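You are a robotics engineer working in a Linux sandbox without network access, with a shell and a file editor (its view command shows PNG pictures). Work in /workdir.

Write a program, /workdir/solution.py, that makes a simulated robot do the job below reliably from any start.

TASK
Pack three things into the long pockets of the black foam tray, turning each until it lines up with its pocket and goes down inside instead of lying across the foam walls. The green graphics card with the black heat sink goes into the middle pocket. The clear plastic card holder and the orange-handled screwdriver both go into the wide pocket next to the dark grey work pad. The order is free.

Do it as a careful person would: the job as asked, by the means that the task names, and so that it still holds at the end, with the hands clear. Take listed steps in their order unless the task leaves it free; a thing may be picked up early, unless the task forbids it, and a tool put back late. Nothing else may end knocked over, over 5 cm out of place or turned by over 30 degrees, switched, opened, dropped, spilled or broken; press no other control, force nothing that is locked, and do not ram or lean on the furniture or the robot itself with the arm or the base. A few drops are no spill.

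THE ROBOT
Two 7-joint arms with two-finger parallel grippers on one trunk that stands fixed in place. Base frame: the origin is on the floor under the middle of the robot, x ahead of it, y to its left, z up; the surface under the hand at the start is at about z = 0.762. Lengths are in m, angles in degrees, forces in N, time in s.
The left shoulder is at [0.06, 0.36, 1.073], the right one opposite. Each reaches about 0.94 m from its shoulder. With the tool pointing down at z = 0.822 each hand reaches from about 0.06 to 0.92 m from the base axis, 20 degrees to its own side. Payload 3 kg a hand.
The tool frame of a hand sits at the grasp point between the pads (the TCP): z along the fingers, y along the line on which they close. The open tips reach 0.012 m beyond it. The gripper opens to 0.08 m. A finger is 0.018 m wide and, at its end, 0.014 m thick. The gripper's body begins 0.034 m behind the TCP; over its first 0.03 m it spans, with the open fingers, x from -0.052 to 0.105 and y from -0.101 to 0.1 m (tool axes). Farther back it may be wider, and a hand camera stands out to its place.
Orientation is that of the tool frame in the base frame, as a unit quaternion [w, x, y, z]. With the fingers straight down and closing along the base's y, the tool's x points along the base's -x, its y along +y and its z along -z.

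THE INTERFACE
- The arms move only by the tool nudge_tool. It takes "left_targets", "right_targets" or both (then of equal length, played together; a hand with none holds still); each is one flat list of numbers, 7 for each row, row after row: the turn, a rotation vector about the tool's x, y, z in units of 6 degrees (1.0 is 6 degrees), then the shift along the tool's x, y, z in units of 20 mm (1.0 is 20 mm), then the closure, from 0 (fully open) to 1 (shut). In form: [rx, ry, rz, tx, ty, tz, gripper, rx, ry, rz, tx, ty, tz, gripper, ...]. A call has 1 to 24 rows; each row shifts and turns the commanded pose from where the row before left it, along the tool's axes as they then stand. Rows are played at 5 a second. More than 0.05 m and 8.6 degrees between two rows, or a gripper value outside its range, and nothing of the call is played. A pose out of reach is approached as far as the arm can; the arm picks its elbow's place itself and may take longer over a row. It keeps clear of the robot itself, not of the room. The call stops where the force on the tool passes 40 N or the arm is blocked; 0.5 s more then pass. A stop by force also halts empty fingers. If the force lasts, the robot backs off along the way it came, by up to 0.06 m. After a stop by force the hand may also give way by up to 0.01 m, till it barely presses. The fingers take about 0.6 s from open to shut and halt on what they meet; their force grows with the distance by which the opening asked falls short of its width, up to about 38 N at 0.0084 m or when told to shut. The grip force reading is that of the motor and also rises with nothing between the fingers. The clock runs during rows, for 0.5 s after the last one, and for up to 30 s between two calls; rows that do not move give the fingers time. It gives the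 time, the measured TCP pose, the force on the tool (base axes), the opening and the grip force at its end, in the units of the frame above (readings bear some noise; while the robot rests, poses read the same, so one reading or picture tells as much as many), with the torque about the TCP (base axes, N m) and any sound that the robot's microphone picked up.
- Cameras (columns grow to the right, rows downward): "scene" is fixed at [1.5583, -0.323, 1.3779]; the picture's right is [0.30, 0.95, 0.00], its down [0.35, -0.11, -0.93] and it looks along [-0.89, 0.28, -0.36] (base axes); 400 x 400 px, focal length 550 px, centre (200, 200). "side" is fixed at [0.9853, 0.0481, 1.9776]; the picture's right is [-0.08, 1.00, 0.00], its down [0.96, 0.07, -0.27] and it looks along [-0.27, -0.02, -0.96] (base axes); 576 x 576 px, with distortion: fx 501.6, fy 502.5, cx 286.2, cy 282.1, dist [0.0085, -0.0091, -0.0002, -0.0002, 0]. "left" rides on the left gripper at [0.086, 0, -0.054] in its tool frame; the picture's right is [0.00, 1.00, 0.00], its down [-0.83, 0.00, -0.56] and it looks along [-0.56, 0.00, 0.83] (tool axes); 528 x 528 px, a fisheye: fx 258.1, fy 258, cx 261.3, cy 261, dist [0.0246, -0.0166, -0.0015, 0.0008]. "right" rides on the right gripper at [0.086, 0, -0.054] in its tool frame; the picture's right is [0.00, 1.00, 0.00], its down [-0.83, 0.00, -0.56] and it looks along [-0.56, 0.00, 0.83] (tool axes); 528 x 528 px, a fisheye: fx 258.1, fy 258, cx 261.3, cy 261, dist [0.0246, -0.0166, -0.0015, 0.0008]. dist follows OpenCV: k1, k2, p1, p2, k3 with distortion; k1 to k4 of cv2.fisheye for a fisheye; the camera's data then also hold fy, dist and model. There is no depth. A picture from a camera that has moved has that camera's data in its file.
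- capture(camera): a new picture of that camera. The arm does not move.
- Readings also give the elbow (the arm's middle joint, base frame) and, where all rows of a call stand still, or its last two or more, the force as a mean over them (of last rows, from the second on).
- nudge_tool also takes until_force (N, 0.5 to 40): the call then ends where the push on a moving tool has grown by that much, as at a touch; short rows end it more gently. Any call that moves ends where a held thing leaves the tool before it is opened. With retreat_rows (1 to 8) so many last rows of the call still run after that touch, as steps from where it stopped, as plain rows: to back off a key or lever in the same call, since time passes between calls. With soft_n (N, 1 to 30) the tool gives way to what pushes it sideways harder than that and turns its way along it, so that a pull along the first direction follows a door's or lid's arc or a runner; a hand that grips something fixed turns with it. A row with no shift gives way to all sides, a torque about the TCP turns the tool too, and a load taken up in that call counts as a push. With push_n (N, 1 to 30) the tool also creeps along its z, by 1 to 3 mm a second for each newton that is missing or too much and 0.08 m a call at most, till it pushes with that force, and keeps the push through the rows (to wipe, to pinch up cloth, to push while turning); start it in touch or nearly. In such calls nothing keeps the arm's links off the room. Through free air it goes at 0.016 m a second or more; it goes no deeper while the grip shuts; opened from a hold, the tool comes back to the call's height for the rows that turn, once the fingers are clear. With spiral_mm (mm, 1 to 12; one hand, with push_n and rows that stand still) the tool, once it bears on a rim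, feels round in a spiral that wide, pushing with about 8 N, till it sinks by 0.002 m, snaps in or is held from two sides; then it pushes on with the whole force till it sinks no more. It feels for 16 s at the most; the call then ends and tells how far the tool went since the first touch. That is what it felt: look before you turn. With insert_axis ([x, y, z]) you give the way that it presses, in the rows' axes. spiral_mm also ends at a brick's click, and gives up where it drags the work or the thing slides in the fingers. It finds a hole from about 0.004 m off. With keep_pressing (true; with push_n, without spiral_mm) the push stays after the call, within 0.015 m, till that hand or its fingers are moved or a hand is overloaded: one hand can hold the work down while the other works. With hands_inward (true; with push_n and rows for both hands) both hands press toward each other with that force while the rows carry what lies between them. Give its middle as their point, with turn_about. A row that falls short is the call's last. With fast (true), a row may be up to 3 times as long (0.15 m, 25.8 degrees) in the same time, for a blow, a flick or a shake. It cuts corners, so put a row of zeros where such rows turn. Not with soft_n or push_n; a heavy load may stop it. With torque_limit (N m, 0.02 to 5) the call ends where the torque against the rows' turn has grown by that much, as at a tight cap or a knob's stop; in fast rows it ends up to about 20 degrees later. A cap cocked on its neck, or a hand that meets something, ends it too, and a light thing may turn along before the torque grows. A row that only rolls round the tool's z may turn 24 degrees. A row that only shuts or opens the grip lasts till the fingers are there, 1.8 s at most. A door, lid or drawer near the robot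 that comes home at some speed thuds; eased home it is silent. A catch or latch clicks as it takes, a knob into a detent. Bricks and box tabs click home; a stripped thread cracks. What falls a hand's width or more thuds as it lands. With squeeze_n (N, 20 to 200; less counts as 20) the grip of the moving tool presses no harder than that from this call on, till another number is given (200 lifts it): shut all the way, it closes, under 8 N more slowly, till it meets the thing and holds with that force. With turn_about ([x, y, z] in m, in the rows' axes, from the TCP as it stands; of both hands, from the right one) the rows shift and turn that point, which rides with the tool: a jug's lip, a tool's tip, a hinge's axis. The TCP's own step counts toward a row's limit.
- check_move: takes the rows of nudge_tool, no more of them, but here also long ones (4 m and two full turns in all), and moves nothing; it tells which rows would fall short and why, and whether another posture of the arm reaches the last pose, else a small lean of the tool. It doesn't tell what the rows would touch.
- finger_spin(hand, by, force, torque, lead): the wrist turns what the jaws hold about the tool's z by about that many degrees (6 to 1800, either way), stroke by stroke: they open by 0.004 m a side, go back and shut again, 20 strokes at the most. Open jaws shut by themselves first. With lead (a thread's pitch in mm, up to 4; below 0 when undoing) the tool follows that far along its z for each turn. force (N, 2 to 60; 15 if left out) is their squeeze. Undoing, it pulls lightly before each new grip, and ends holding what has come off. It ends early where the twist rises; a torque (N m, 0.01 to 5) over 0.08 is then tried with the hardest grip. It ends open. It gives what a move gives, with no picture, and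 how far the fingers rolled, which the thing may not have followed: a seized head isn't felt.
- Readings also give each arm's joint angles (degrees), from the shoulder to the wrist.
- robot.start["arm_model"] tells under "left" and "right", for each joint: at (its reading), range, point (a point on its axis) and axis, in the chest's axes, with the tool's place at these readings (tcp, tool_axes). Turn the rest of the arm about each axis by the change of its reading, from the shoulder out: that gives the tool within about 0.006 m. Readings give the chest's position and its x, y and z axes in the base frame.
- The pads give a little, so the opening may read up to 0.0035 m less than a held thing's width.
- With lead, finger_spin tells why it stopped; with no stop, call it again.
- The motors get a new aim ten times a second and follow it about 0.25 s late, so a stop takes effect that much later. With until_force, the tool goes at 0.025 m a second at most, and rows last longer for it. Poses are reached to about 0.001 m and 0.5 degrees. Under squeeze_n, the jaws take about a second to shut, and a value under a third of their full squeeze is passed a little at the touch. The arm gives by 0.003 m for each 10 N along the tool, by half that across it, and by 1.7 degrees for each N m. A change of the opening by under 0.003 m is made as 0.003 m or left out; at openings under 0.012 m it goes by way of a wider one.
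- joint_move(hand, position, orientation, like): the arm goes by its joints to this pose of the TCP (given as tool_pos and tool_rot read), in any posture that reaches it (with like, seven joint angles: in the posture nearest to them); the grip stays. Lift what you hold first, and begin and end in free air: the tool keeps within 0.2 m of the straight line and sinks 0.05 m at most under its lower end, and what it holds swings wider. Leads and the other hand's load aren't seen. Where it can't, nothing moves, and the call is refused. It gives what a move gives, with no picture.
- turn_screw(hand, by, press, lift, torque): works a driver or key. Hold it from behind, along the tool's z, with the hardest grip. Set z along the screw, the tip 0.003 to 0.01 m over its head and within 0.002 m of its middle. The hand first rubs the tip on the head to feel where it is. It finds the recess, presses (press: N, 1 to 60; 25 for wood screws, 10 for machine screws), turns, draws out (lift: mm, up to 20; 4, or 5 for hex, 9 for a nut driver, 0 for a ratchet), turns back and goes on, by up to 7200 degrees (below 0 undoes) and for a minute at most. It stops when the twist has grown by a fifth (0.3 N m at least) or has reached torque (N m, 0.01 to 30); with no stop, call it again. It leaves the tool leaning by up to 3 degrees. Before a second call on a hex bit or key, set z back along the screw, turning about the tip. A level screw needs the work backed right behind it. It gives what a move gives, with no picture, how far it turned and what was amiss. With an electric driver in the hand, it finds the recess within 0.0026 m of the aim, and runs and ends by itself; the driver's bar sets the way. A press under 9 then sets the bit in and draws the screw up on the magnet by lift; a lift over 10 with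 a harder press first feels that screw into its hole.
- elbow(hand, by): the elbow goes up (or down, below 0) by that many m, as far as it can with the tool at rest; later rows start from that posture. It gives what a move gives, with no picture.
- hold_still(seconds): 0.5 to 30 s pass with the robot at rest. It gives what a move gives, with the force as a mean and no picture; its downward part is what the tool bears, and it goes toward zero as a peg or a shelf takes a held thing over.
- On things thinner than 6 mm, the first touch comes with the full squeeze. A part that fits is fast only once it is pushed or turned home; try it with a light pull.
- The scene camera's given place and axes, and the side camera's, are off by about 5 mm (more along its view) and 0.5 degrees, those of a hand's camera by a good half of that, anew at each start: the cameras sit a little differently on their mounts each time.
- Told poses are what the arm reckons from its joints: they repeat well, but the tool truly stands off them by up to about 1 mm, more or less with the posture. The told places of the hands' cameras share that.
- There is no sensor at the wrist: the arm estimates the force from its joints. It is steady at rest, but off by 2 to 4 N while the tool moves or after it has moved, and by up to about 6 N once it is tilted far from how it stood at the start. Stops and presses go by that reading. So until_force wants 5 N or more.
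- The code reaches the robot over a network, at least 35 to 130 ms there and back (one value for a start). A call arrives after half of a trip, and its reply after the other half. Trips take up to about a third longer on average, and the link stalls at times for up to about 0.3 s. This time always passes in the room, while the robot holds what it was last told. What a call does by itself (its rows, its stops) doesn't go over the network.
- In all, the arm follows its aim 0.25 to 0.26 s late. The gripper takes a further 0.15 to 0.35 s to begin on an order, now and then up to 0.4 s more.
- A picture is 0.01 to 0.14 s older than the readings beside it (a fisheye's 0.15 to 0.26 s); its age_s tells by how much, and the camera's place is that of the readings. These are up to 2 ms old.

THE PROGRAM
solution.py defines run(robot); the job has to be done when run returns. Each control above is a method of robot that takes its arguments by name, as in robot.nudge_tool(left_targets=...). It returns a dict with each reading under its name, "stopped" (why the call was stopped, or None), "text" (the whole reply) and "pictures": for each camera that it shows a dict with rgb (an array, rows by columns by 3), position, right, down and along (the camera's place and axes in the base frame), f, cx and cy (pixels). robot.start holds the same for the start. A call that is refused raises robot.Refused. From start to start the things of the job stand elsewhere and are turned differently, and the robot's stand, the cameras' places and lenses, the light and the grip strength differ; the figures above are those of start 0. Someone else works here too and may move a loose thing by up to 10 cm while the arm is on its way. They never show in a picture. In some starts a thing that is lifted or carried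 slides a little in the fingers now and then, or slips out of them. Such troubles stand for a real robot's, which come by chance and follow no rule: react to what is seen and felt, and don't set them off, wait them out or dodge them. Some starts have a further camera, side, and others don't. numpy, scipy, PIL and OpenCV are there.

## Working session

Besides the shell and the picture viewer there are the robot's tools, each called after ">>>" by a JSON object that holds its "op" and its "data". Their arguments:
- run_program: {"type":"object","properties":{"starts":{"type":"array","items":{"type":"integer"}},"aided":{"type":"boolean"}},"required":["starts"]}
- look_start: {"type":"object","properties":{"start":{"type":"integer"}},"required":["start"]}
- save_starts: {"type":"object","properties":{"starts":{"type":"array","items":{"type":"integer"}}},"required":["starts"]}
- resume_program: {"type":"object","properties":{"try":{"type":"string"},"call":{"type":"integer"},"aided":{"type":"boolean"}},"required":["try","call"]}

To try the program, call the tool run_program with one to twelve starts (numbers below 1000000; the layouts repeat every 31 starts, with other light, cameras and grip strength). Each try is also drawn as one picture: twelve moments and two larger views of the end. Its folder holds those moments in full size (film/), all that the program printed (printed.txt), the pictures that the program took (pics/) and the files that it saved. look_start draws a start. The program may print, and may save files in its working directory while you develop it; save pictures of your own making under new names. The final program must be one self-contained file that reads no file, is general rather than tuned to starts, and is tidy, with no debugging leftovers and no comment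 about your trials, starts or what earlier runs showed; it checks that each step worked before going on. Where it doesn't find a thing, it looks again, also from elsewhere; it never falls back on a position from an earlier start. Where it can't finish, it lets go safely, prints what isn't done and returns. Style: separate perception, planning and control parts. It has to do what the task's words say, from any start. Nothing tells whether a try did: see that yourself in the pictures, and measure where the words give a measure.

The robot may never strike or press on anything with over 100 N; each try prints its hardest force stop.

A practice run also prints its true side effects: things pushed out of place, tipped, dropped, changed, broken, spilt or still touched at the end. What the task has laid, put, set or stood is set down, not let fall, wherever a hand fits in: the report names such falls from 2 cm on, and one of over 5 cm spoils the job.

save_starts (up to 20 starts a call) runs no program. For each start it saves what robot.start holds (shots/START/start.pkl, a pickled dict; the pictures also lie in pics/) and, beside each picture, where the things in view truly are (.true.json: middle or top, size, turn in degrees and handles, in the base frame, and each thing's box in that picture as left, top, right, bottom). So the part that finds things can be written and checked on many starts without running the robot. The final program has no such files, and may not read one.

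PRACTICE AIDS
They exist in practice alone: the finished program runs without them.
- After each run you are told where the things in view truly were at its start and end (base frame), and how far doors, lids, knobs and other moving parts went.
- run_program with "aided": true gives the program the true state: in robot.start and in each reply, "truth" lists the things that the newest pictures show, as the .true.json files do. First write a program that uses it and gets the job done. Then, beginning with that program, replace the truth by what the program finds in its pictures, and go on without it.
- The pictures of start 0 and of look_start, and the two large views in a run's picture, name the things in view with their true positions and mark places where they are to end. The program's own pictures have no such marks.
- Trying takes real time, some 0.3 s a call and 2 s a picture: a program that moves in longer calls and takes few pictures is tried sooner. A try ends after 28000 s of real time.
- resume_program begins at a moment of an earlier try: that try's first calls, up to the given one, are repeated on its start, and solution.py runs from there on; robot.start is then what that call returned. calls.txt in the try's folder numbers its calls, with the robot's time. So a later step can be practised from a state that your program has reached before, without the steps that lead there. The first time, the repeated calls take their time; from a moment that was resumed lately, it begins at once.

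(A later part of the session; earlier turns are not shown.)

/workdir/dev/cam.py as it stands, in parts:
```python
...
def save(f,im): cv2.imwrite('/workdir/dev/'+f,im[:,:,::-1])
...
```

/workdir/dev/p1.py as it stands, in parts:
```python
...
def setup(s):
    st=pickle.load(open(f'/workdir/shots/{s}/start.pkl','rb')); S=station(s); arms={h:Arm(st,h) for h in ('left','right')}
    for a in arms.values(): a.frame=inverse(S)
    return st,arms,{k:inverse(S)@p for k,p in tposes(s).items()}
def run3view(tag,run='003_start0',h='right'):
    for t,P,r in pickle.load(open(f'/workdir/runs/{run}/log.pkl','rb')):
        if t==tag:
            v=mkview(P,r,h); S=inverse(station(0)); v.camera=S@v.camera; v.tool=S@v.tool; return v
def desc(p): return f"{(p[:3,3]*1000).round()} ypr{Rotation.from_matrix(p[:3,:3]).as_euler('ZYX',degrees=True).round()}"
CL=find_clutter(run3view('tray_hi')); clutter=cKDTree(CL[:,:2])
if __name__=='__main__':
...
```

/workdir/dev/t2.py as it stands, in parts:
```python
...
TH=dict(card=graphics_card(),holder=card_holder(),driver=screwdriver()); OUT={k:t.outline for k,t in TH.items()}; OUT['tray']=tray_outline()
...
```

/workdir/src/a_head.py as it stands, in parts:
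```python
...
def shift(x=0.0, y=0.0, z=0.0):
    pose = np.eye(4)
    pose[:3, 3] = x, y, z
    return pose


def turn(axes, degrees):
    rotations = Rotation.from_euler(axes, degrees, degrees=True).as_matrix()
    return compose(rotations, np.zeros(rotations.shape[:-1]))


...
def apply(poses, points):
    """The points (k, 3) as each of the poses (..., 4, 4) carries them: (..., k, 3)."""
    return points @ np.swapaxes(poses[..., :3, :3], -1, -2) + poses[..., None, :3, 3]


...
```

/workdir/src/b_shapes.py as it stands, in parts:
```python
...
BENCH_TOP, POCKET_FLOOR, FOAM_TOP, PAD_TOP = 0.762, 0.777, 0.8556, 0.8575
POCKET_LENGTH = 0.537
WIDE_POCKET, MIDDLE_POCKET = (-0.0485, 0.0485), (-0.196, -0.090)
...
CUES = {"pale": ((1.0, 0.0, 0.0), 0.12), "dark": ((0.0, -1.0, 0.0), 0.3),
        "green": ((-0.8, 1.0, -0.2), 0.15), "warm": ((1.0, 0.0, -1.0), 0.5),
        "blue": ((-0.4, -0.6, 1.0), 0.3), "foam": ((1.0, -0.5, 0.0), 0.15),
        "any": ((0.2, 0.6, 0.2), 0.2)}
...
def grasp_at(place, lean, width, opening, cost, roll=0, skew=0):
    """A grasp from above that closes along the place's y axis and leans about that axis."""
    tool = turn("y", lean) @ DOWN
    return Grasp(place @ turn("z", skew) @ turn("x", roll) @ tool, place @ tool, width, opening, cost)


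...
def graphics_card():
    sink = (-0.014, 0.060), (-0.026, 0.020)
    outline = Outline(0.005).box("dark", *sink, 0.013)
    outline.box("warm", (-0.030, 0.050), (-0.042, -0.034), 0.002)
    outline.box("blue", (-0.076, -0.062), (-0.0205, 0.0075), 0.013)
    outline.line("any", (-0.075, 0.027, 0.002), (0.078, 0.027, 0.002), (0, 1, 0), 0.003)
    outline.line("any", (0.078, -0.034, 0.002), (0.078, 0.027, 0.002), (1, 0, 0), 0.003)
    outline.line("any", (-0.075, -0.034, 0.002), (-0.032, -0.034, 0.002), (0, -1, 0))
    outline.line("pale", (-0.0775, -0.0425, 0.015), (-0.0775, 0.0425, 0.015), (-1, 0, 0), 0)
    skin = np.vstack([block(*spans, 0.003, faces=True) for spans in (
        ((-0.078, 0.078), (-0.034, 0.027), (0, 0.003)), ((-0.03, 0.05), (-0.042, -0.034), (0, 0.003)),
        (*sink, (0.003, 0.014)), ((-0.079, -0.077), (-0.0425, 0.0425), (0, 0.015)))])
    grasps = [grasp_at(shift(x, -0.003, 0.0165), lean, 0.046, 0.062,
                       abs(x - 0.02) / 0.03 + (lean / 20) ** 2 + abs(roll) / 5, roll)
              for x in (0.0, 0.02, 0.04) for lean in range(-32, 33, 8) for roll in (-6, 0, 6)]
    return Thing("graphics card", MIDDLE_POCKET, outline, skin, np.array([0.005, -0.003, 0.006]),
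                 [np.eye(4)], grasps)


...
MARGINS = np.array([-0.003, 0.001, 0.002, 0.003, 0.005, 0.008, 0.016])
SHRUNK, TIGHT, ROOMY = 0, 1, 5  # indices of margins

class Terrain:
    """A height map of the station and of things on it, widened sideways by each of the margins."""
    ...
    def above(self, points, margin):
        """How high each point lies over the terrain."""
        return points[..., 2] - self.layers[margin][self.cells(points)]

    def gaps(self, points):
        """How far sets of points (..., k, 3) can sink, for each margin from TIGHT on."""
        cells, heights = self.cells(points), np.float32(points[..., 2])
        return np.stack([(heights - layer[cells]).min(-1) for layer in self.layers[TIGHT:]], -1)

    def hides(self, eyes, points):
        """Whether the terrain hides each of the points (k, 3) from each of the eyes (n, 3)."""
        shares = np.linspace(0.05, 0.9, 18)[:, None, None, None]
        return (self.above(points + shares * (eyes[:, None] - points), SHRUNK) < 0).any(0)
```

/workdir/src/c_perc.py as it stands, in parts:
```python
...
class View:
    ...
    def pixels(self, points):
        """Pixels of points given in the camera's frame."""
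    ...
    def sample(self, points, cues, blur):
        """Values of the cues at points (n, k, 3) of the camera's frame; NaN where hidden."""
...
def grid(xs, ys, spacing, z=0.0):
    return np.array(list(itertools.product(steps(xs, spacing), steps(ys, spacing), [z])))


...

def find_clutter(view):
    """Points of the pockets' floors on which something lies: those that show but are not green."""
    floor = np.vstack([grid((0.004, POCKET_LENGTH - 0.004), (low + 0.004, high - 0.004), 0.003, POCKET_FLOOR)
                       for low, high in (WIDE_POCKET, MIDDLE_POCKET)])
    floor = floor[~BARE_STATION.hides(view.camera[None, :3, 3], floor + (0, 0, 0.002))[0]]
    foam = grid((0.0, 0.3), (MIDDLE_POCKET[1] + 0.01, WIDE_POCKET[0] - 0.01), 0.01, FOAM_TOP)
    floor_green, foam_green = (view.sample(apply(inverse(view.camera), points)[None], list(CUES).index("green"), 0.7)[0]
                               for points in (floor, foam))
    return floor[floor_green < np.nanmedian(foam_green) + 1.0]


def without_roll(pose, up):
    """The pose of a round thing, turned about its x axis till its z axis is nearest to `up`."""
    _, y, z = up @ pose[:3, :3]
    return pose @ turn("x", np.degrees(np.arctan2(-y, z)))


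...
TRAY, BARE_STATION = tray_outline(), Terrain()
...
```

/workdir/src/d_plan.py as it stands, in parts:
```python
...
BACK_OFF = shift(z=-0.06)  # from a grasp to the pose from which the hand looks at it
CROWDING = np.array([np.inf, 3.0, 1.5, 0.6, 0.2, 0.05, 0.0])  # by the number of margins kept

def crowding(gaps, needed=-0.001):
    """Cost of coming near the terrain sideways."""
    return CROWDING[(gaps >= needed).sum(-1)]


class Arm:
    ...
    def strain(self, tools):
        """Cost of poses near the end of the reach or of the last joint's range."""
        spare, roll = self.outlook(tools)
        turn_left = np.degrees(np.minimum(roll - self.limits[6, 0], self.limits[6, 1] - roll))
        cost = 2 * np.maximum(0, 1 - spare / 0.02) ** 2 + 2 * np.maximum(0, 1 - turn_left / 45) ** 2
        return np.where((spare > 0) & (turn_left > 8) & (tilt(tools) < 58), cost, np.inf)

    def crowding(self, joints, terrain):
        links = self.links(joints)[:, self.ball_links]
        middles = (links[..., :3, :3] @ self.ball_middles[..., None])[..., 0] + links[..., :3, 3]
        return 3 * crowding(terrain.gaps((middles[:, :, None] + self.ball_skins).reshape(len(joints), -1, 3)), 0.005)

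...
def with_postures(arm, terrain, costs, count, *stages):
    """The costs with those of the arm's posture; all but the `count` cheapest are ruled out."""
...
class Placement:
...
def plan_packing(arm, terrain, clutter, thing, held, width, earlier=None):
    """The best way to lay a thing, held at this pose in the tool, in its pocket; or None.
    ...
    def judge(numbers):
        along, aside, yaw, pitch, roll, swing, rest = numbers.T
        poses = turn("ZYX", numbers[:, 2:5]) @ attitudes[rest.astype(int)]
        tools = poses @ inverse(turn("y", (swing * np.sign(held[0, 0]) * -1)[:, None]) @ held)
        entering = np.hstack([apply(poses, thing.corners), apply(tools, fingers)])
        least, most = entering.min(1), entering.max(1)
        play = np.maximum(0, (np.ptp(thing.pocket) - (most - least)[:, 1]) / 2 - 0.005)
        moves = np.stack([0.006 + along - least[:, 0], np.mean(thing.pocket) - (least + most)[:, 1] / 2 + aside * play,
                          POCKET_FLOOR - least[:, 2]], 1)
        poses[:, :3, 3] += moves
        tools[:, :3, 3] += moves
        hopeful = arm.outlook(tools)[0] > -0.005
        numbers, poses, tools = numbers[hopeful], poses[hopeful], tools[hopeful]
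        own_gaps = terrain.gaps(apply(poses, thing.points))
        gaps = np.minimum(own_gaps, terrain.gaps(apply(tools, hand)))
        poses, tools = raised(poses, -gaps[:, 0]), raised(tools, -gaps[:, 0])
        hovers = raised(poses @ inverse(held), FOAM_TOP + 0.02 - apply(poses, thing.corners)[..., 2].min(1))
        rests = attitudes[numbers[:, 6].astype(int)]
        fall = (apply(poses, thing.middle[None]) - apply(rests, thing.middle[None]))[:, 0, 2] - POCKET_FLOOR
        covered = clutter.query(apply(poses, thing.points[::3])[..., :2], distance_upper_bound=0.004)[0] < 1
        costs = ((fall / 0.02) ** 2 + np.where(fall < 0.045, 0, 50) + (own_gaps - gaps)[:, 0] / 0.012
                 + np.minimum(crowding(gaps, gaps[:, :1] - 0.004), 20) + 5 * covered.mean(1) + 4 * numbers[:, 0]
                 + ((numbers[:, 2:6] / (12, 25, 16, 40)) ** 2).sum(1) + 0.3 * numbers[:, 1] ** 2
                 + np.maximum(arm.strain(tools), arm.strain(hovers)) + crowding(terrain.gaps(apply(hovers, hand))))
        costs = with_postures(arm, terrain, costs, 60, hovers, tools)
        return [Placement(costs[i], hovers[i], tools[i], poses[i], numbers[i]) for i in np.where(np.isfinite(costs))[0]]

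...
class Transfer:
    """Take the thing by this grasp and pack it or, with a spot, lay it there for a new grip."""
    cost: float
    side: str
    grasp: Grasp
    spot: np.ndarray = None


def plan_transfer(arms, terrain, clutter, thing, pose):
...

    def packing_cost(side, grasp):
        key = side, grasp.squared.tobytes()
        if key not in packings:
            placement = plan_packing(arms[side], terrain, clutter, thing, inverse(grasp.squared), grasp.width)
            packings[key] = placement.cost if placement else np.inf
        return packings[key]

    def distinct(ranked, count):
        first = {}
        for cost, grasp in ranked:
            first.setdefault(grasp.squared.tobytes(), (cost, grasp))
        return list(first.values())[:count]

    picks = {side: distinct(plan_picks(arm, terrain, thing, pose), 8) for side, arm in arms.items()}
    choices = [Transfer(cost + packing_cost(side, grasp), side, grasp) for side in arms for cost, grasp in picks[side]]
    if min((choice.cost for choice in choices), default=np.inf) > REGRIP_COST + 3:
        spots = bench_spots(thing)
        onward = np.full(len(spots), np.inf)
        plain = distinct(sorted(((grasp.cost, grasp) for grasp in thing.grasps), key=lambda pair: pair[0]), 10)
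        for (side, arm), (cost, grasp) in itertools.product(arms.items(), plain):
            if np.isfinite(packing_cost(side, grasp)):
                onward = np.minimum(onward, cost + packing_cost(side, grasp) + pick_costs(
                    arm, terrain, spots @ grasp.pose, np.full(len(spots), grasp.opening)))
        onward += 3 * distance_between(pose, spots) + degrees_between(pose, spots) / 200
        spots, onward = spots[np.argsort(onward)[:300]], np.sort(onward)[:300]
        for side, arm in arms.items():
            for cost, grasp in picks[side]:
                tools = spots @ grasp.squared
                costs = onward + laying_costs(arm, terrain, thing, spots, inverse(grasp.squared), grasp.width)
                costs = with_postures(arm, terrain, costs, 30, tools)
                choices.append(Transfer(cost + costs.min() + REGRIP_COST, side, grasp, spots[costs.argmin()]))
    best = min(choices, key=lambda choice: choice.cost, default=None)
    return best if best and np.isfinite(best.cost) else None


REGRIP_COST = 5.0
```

```bash
cd /workdir/dev; cat > p2.py <<'E'
from p1 import *
ims=[]
for tag in ('tray_hi','tray_hi2'):
    v=run3view(tag); CL=find_clutter(v); im=cv2.resize(v.picture['rgb'],None,fx=1.6,fy=1.6)
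    for u in v.pixels(apply(inverse(v.camera),CL)): cv2.circle(im,(int((u[0]+.5)*1.6),int((u[1]+.5)*1.6)),0,(255,0,255),-1)
    ims.append(im[:700]); print(desc(v.camera))
cam.save('m.png',np.hstack(ims))
E
python p2.py
```

```text
[-119.  -74. 1205.] ypr[ 90.   0. 146.]
[  48.  -56. 1158.] ypr[ 90.  -0. 146.]
```

View /workdir/dev/m.png

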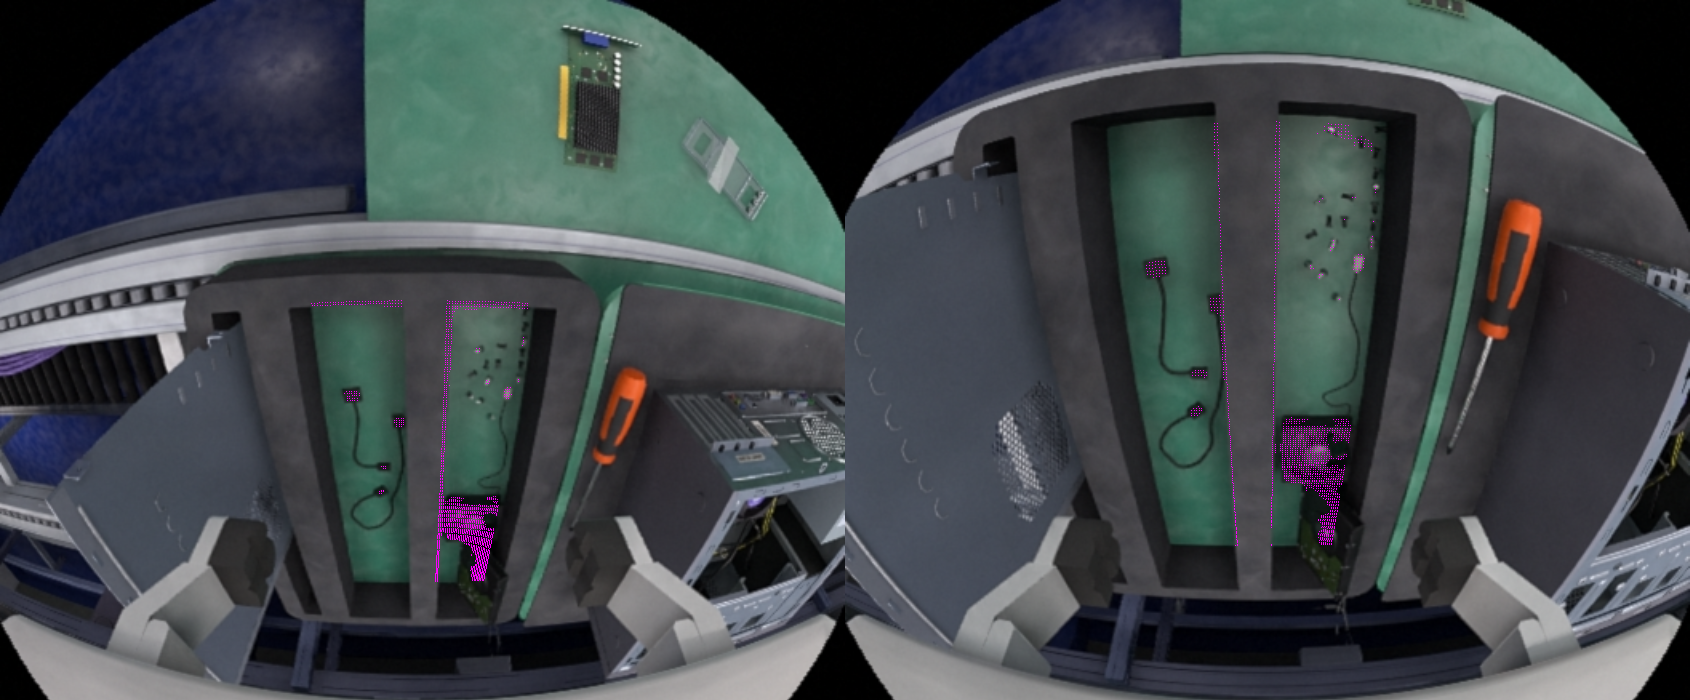

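```bash
cd /workdir; python - <<'E'
s=open('src/c_perc.py').read()
a=s.index("def find_clutter"); b=s.index("def without_roll")
s=s[:a]+'''def find_clutter(view):
    """Points of the pockets' floors on which something lies: those that show dark or not green."""
    def cue_at(points, cue):
        return view.sample(apply(inverse(view.camera), points)[None], list(CUES).index(cue), 0.7)[0]

    floor = np.vstack([grid((0.007, POCKET_LENGTH - 0.007), (low + 0.007, high - 0.007), 0.003, POCKET_FLOOR)
                       for low, high in (WIDE_POCKET, MIDDLE_POCKET)])
    floor = floor[~BARE_STATION.hides(view.camera[None, :3, 3], floor + (0, 0, 0.002), WIDENED)[0]]
    foam = grid((0.0, 0.3), (MIDDLE_POCKET[1] + 0.01, WIDE_POCKET[0] - 0.01), 0.01, FOAM_TOP)
    darkness = cue_at(floor, "dark")
    return floor[(cue_at(floor, "green") < np.nanmedian(cue_at(foam, "green")) + 0.7)
                 | (darkness > np.nanmedian(darkness) + 1.7)]


'''+s[b:]
open('src/c_perc.py','w').write(s)
s=open('src/b_shapes.py').read()
s=s.replace("SHRUNK, TIGHT, ROOMY = 0, 1, 5","SHRUNK, TIGHT, WIDENED, ROOMY = 0, 1, 4, 5").replace("def hides(self, eyes, points):","def hides(self, eyes, points, margin=SHRUNK):").replace("np.linspace(0.05, 0.9, 18)","np.linspace(0.02, 0.9, 45)").replace("- points), SHRUNK) < 0)","- points), margin) < 0)")
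open('src/b_shapes.py','w').write(s)
s=open('src/d_plan.py').read()
s=s.replace('''        costs = with_postures(arm, terrain, costs, 60, hovers, tools)
        return [Placement(''','''        DBG.append(dict(n=numbers,fall=fall,own=(own_gaps-gaps)[:,0],crowd=crowding(gaps, gaps[:, :1] - 0.004),cov=covered.mean(1),st=arm.strain(tools),sh=arm.strain(hovers),ch=crowding(terrain.gaps(apply(hovers, hand))),c=costs))
        costs = with_postures(arm, terrain, costs, 60, hovers, tools)
        return [Placement(''')+"DBG=[]\n"
open('/tmp/d_dbg.py','w').write(s)
E
cd dev; sed -i "s/run3view('tray_hi'))/run3view('tray_hi2'))/" p1.py; cat > p3.py <<'E'
from p1 import *
exec(open('/tmp/d_dbg.py').read())
np.set_printoptions(precision=3)
st,arms,T=setup(0); T.pop('tray')
T['driver']=shift(.063,0,POCKET_FLOOR)@TH['driver'].rests[0]
for k,gi in (('card',grasp_at(shift(.02,-.003,.0165),16,.046,.06,0)),('driver',grasp_at(shift(-.037,0,.003),-38,.031,.06,0)),('holder',grasp_at(shift(-.029,-.008,.035)@turn('z',90),0,.02,.06,0))):
    DBG.clear(); ter=Terrain([(TH[o],p) for o,p in T.items() if o!=k]); t0=time.time()
    pl=plan_packing(arms['right'],ter,clutter,TH[k],inverse(gi.squared),gi.width); print(k,pl.cost,desc(pl.pose),desc(pl.tool@inverse(DOWN)),time.time()-t0)
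    for d in DBG:
        i=d['c'].argmin(); print('  ',d['n'][i],{k:round(float(v[i]),3) for k,v in d.items() if k!='n'})
E
python p3.py
```

```text
card 3.5671222387050063 [  81. -148.  806.] ypr[-179.  -20.    3.] [  68. -144.  828.] ypr[-179.   -4.    3.] 0.15136408805847168
   [  0.001   0.221  -0.039 -14.696   1.841   0.      0.256] {'fall': 0.028, 'own': 0.006, 'crowd': 1.5, 'cov': 0.038, 'st': 0.0, 'sh': 0.0, 'ch': 0.05, 'c': 4.565}
   [ 0.034  0.637  0.584 16.572 -3.543  0.     1.087] {'fall': 0.03, 'own': 0.004, 'crowd': 0.6, 'cov': 0.038, 'st': 0.0, 'sh': 0.0, 'ch': 0.05, 'c': 4.106}
   [ 0.    -0.288  0.427 17.492 -3.629  0.     1.37 ] {'fall': 0.03, 'own': 0.003, 'crowd': 0.6, 'cov': 0.0, 'st': 0.0, 'sh': 0.0, 'ch': 0.05, 'c': 3.671}
   [ 0.    -0.067  2.085 19.524 -3.431  0.     1.202] {'fall': 0.03, 'own': 0.0, 'crowd': 0.6, 'cov': 0.019, 'st': 0.0, 'sh': 0.0, 'ch': 0.05, 'c': 3.674}
   [ 0.001 -0.229  0.644 19.734 -2.95   0.     1.202] {'fall': 0.03, 'own': 0.0, 'crowd': 0.6, 'cov': 0.0, 'st': 0.0, 'sh': 0.0, 'ch': 0.05, 'c': 3.567}
driver 2.1059304807943335 [ 84.   1. 822.] ypr[ 1. 13. -1.] [ 48.  -0. 833.] ypr[  1. -25.  -1.] 0.14978933334350586
   [ 0.108  0.027 -0.35  11.96   0.363 11.216  0.306] {'fall': 0.032, 'own': 0.0, 'crowd': 0.05, 'cov': 0.073, 'st': 0.0, 'sh': 0.0, 'ch': 0.0, 'c': 3.695}
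   [ 0.003  0.031  0.793 10.831 -1.243  3.156  0.694] {'fall': 0.029, 'own': 0.0, 'crowd': 0.2, 'cov': 0.122, 'st': 0.0, 'sh': 0.0, 'ch': 0.0, 'c': 3.067}
   [ 0.015  0.158  2.41   9.78  -0.309  1.278  0.694] {'fall': 0.026, 'own': 0.0, 'crowd': 0.2, 'cov': 0.0, 'st': 0.0, 'sh': 0.0, 'ch': 0.0, 'c': 2.182}
   [ 0.012 -0.098 -1.551  9.852 -0.777  0.322  0.694] {'fall': 0.026, 'own': 0.0, 'crowd': 0.2, 'cov': 0.0, 'st': 0.0, 'sh': 0.0, 'ch': 0.0, 'c': 2.17}
   [ 0.018  0.012  1.029  9.882 -0.689  0.     0.694] {'fall': 0.026, 'own': 0.0, 'crowd': 0.2, 'cov': 0.0, 'st': 0.0, 'sh': 0.0, 'ch': 0.0, 'c': 2.106}
holder 1.8224981342356936 [123.   0. 801.] ypr[-0.  7. -1.] [ 98.  -7. 839.] ypr[90.  1.  7.] 0.13073468208312988
   [ 0.057 -0.048 -0.01   6.285  0.264  0.     0.309] {'fall': 0.024, 'own': 0.0, 'crowd': 0.05, 'cov': 0.069, 'st': 0.0, 'sh': 0.0, 'ch': 0.0, 'c': 2.084}
   [ 0.078 -0.519  0.372  3.412  2.261  0.     0.101] {'fall': 0.024, 'own': 0.0, 'crowd': 0.05, 'cov': 0.034, 'st': 0.0, 'sh': 0.006, 'ch': 0.0, 'c': 2.061}
   [0.075 0.091 2.732 3.989 3.315 0.    0.357] {'fall': 0.023, 'own': 0.0, 'crowd': 0.05, 'cov': 0.034, 'st': 0.001, 'sh': 0.019, 'ch': 0.0, 'c': 2.006}
   [ 0.049 -0.04   0.038  5.856 -0.995  0.     0.309] {'fall': 0.024, 'own': 0.0, 'crowd': 0.05, 'cov': 0.017, 'st': 0.0, 'sh': 0.0, 'ch': 0.0, 'c': 1.831}
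   [ 0.049 -0.034 -0.402  6.628 -0.744  0.     0.101] {'fall': 0.024, 'own': 0.0, 'crowd': 0.05, 'cov': 0.017, 'st': 0.0, 'sh': 0.0, 'ch': 0.0, 'c': 1.822}
```

```bash
cd /workdir; python - <<'E'
s=open('src/d_plan.py').read()
a=s.index("        covered = clutter.query"); b=s.index("        costs = with_postures(arm, terrain, costs, 60, hovers, tools)")
s=s[:a]+'''        points = apply(poses, thing.points)
        perch = (points[..., 2] - terrain.above(points, TIGHT)).max(1) - POCKET_FLOOR
        covered = clutter.query(points[:, ::2, :2], distance_upper_bound=0.004)[0] < 1
        costs = ((fall / 0.025) ** 2 + np.where(fall < 0.043, 0, 50) + (perch / 0.017) ** 2 + 5 * covered.mean(1)
                 + (own_gaps - gaps)[:, 0] / 0.015 + 0.3 * crowding(gaps, gaps[:, :1] - 0.004)
                 + 4 * numbers[:, 0] + ((numbers[:, 1:6] / (2, 10, 30, 16, 45)) ** 2).sum(1)
                 + 0.7 * np.maximum(arm.strain(tools), arm.strain(hovers)) + crowding(terrain.gaps(apply(hovers, hand))))
'''+s[b:]
s=s.replace("along, aside, yaw, pitch, roll, swing, rest = numbers.T","along, aside, *_, swing, rest = numbers.T")
s=s.replace('''        tools = poses @ inverse(turn("y", (swing * np.sign(held[0, 0]) * -1)[:, None]) @ held)
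''','''        tools = poses @ inverse(turn("y", -np.sign(held[0, 0]) * swing[:, None]) @ held)
''')
s=s.replace('''    spot: np.ndarray = None
''','''    placement: Placement = None
    spot: np.ndarray = None
''')
s=s.replace('''    def packing_cost(side, grasp):
        key = side, grasp.squared.tobytes()
        if key not in packings:
            placement = plan_packing(arms[side], terrain, clutter, thing, inverse(grasp.squared), grasp.width)
            packings[key] = placement.cost if placement else np.inf
        return packings[key]
''','''    def packing(side, grasp):
        key = side, grasp.squared.tobytes()
        if key not in packings:
            packings[key] = plan_packing(arms[side], terrain, clutter, thing, inverse(grasp.squared), grasp.width)
        return packings[key]
''')
s=s.replace('''    choices = [Transfer(cost + packing_cost(side, grasp), side, grasp) for side in arms for cost, grasp in picks[side]]
''','''    choices = [Transfer(cost + packing(side, grasp).cost, side, grasp, packing(side, grasp))
               for side in arms for cost, grasp in picks[side] if packing(side, grasp)]
''').replace("if np.isfinite(packing_cost(side, grasp)):","if packing(side, grasp):").replace("cost + packing_cost(side, grasp) +","cost + packing(side, grasp).cost +").replace("side, grasp, spots[costs.argmin()]))","side, grasp, spot=spots[costs.argmin()]))").replace("REGRIP_COST + 3:","REGRIP_COST + 1:").replace("\n\nREGRIP_COST = 5.0\n","").replace("CROWDING = np","REGRIP_COST = 4.0\nCROWDING = np")
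open('src/d_plan.py','w').write(s)
s=open('src/b_shapes.py').read()
s=s.replace("abs(x - 0.02) / 0.03","abs(x - 0.025) / 0.05").replace("for x in (0.0, 0.02, 0.04)","for x in (0.005, 0.025, 0.045)")
open('src/b_shapes.py','w').write(s)
E
cd dev; sed -i 's/pl=plan_packing(.*/pl=tr.placement/' p1.py; time python p1.py 0 1 5 7 18 | cut -c1-200
```

```text
1845
== start 0
card right cost 2.3 g 0.4 open 0.062 [45. -3. 16.] ypr[-180.    0.    0.] spare 186 2.1s
   place 1.9 [  82. -145.  799.] ypr[-177.  -16.    0.] tool [  44. -143.  828.] ypr[ 3. 16. -0.] [ 0.   -0.16  2.66 16.4  -0.11  0.    1.92]
driver left cost 5.0 g 3.9 open 0.06 [-42.   0.   3.] ypr[-168.   15.    0.] spare 167 2.7s
   place 0.8 [ 78.  -1. 814.] ypr[-1. 10. -0.] tool [ 37.  -0. 824.] ypr[179.   7.   0.] [ 0.02 -0.15 -1.17  7.38 -0.05  2.46  0.21]
holder right cost 2.4 g 0.1 open 0.045 [-29.  -8.  35.] ypr[90. -8.  0.] spare 71 2.2s
   place 2.3 [210.  -4. 798.] ypr[-1. -7.  2.] tool [177. -12. 829.] ypr[ 90. -10.  -7.] [ 0.13 -0.83 -1.28 -6.62  2.01  0.    0.19]
== start 1
card right cost 2.6 g 0.4 open 0.062 [45. -3. 16.] ypr[-180.    0.    0.] spare 30 2.0s
   place 2.2 [  85. -146.  803.] ypr[-176.  -18.    3.] tool [  47. -145.  833.] ypr[ 4. 18. -3.] [ 0.   -0.15  3.63 17.88 -2.77  0.    1.38]
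driver right cost 6.4 g 2.7 open 0.043 [-32.   0.   3.] ypr[ -2. -38.  10.] spare 2 5.5s
   place 1.5 [ 77.  -1. 824.] ypr[-0. 14. -1.] tool [ 46.  -1. 835.] ypr[  1. -26.  -1.] [ 0.01 -0.12 -0.06 10.71 -1.26  1.23  0.61]
holder left cost 7.2 g 0.0 open 0.045 [-29.  -8.  35.] ypr[90.  0.  0.] spare 85 2.4s
   spot [-230.  123.  762.] ypr[160.   0.   0.]
holder right cost 2.4 g 0.0 open 0.045 [-29.  -8.  35.] ypr[90.  0.  0.] spare 20 1.4s
   place 2.4 [209.   0. 803.] ypr[  1. -11.  -0.] tool [174.  -9. 832.] ypr[ 91.   0. -11.] [  0.12  -0.16   1.36 -10.54  -0.23   0.     0.52]
== start 5
card right cost 2.6 g 0.4 open 0.062 [45. -3. 16.] ypr[-180.    0.    0.] spare 22 1.5s
   place 2.2 [  82. -146.  803.] ypr[-177.  -18.    2.] tool [  44. -144.  832.] ypr[ 3. 18. -2.] [ 0.    0.04  2.95 17.73 -2.08  0.    1.68]
driver right cost 8.8 g 5.2 open 0.06 [-42.   0.   3.] ypr[-176.   44.  -11.] spare 5 2.6s
   place 1.9 [ 72.  -1. 826.] ypr[-1. 14. -0.] tool [ 32.  -0. 840.] ypr[179.  31.   0.] [ 0.    0.   -0.93 11.35 -0.31  0.    0.66]
holder left cost 8.0 g 0.1 open 0.045 [-29.  -8.  35.] ypr[-90.  -8.   0.] spare 35 1.7s
   spot [-198.  123.  762.] ypr[100.   0.   0.]
holder right cost 3.6 g 0.0 open 0.045 [-29.  -8.  35.] ypr[90.  0.  0.] spare 35 1.2s
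   place 3.6 [208.   0. 809.] ypr[  4. -16.  -2.] tool [171.  -9. 835.] ypr[ 93.   2. -16.] [  0.12   0.1    3.72 -16.13  -1.81   0.     0.69]
== start 7
card right cost 2.4 g 0.4 open 0.062 [45. -3. 16.] ypr[-180.    0.    0.] spare 128 2.1s
   place 2.0 [  83. -146.  802.] ypr[-177.  -17.    2.] tool [  44. -145.  832.] ypr[ 3. 17. -2.] [ 0.    0.1   3.06 17.48 -2.33  0.    1.71]
driver right cost 4.2 g 2.5 open 0.043 [-37.   0.   3.] ypr[-176.   30.    0.] spare 73 2.6s
   place 1.1 [ 78.  -1. 819.] ypr[-1. 12. -1.] tool [ 42.  -0. 830.] ypr[180.  18.   1.] [ 0.02  0.28 -0.83  8.92 -0.76  0.    0.03]
holder left cost 5.5 g 0.0 open 0.045 [-29.  -8.  35.] ypr[-90.   0.   0.] spare 154 3.5s
   spot [-230.  236.  762.] ypr[100.   0.   0.]
holder right cost 1.3 g 0.0 open 0.045 [-29.  -8.  35.] ypr[-90.   0.   0.] spare 33 2.2s
   place 1.3 [222.  -2. 786.] ypr[179.  -3.  -1.] tool [252.   6. 819.] ypr[89. -1.  3.] [ 0.15 -0.16 -0.51  2.94  0.57  0.    1.74]
== start 18
card right cost 2.4 g 0.4 open 0.062 [45. -3. 16.] ypr[-180.    0.    0.] spare 69 1.7s
   place 2.0 [  86. -146.  803.] ypr[-177.  -18.    3.] tool [  48. -145.  832.] ypr[ 3. 18. -3.] [ 0.   -0.1   3.48 17.6  -2.54  0.    1.18]
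driver right cost 4.4 g 2.6 open 0.043 [-37.   0.   3.] ypr[  2. -30.   5.] spare 17 1.3s
   place 1.2 [ 79.  -2. 818.] ypr[-3. 12. -0.] tool [ 43.  -0. 829.] ypr[ -3. -18.  -0.] [ 0.02 -0.05 -2.96  8.52 -0.04  0.    0.92]
holder right cost 2.9 g 0.9 open 0.045 [-29.  -8.  35.] ypr[ 90. -24.   0.] spare 24 1.4s
   place 1.9 [216.  -4. 793.] ypr[-1. -1. -5.] tool [187.  -9. 828.] ypr[ 90. -19.  -1.] [ 0.14 -0.31 -0.68 -0.65 -5.3   0.    0.3 ]
real	0m41.289s
user	0m39.958s
sys	0m1.135s
```

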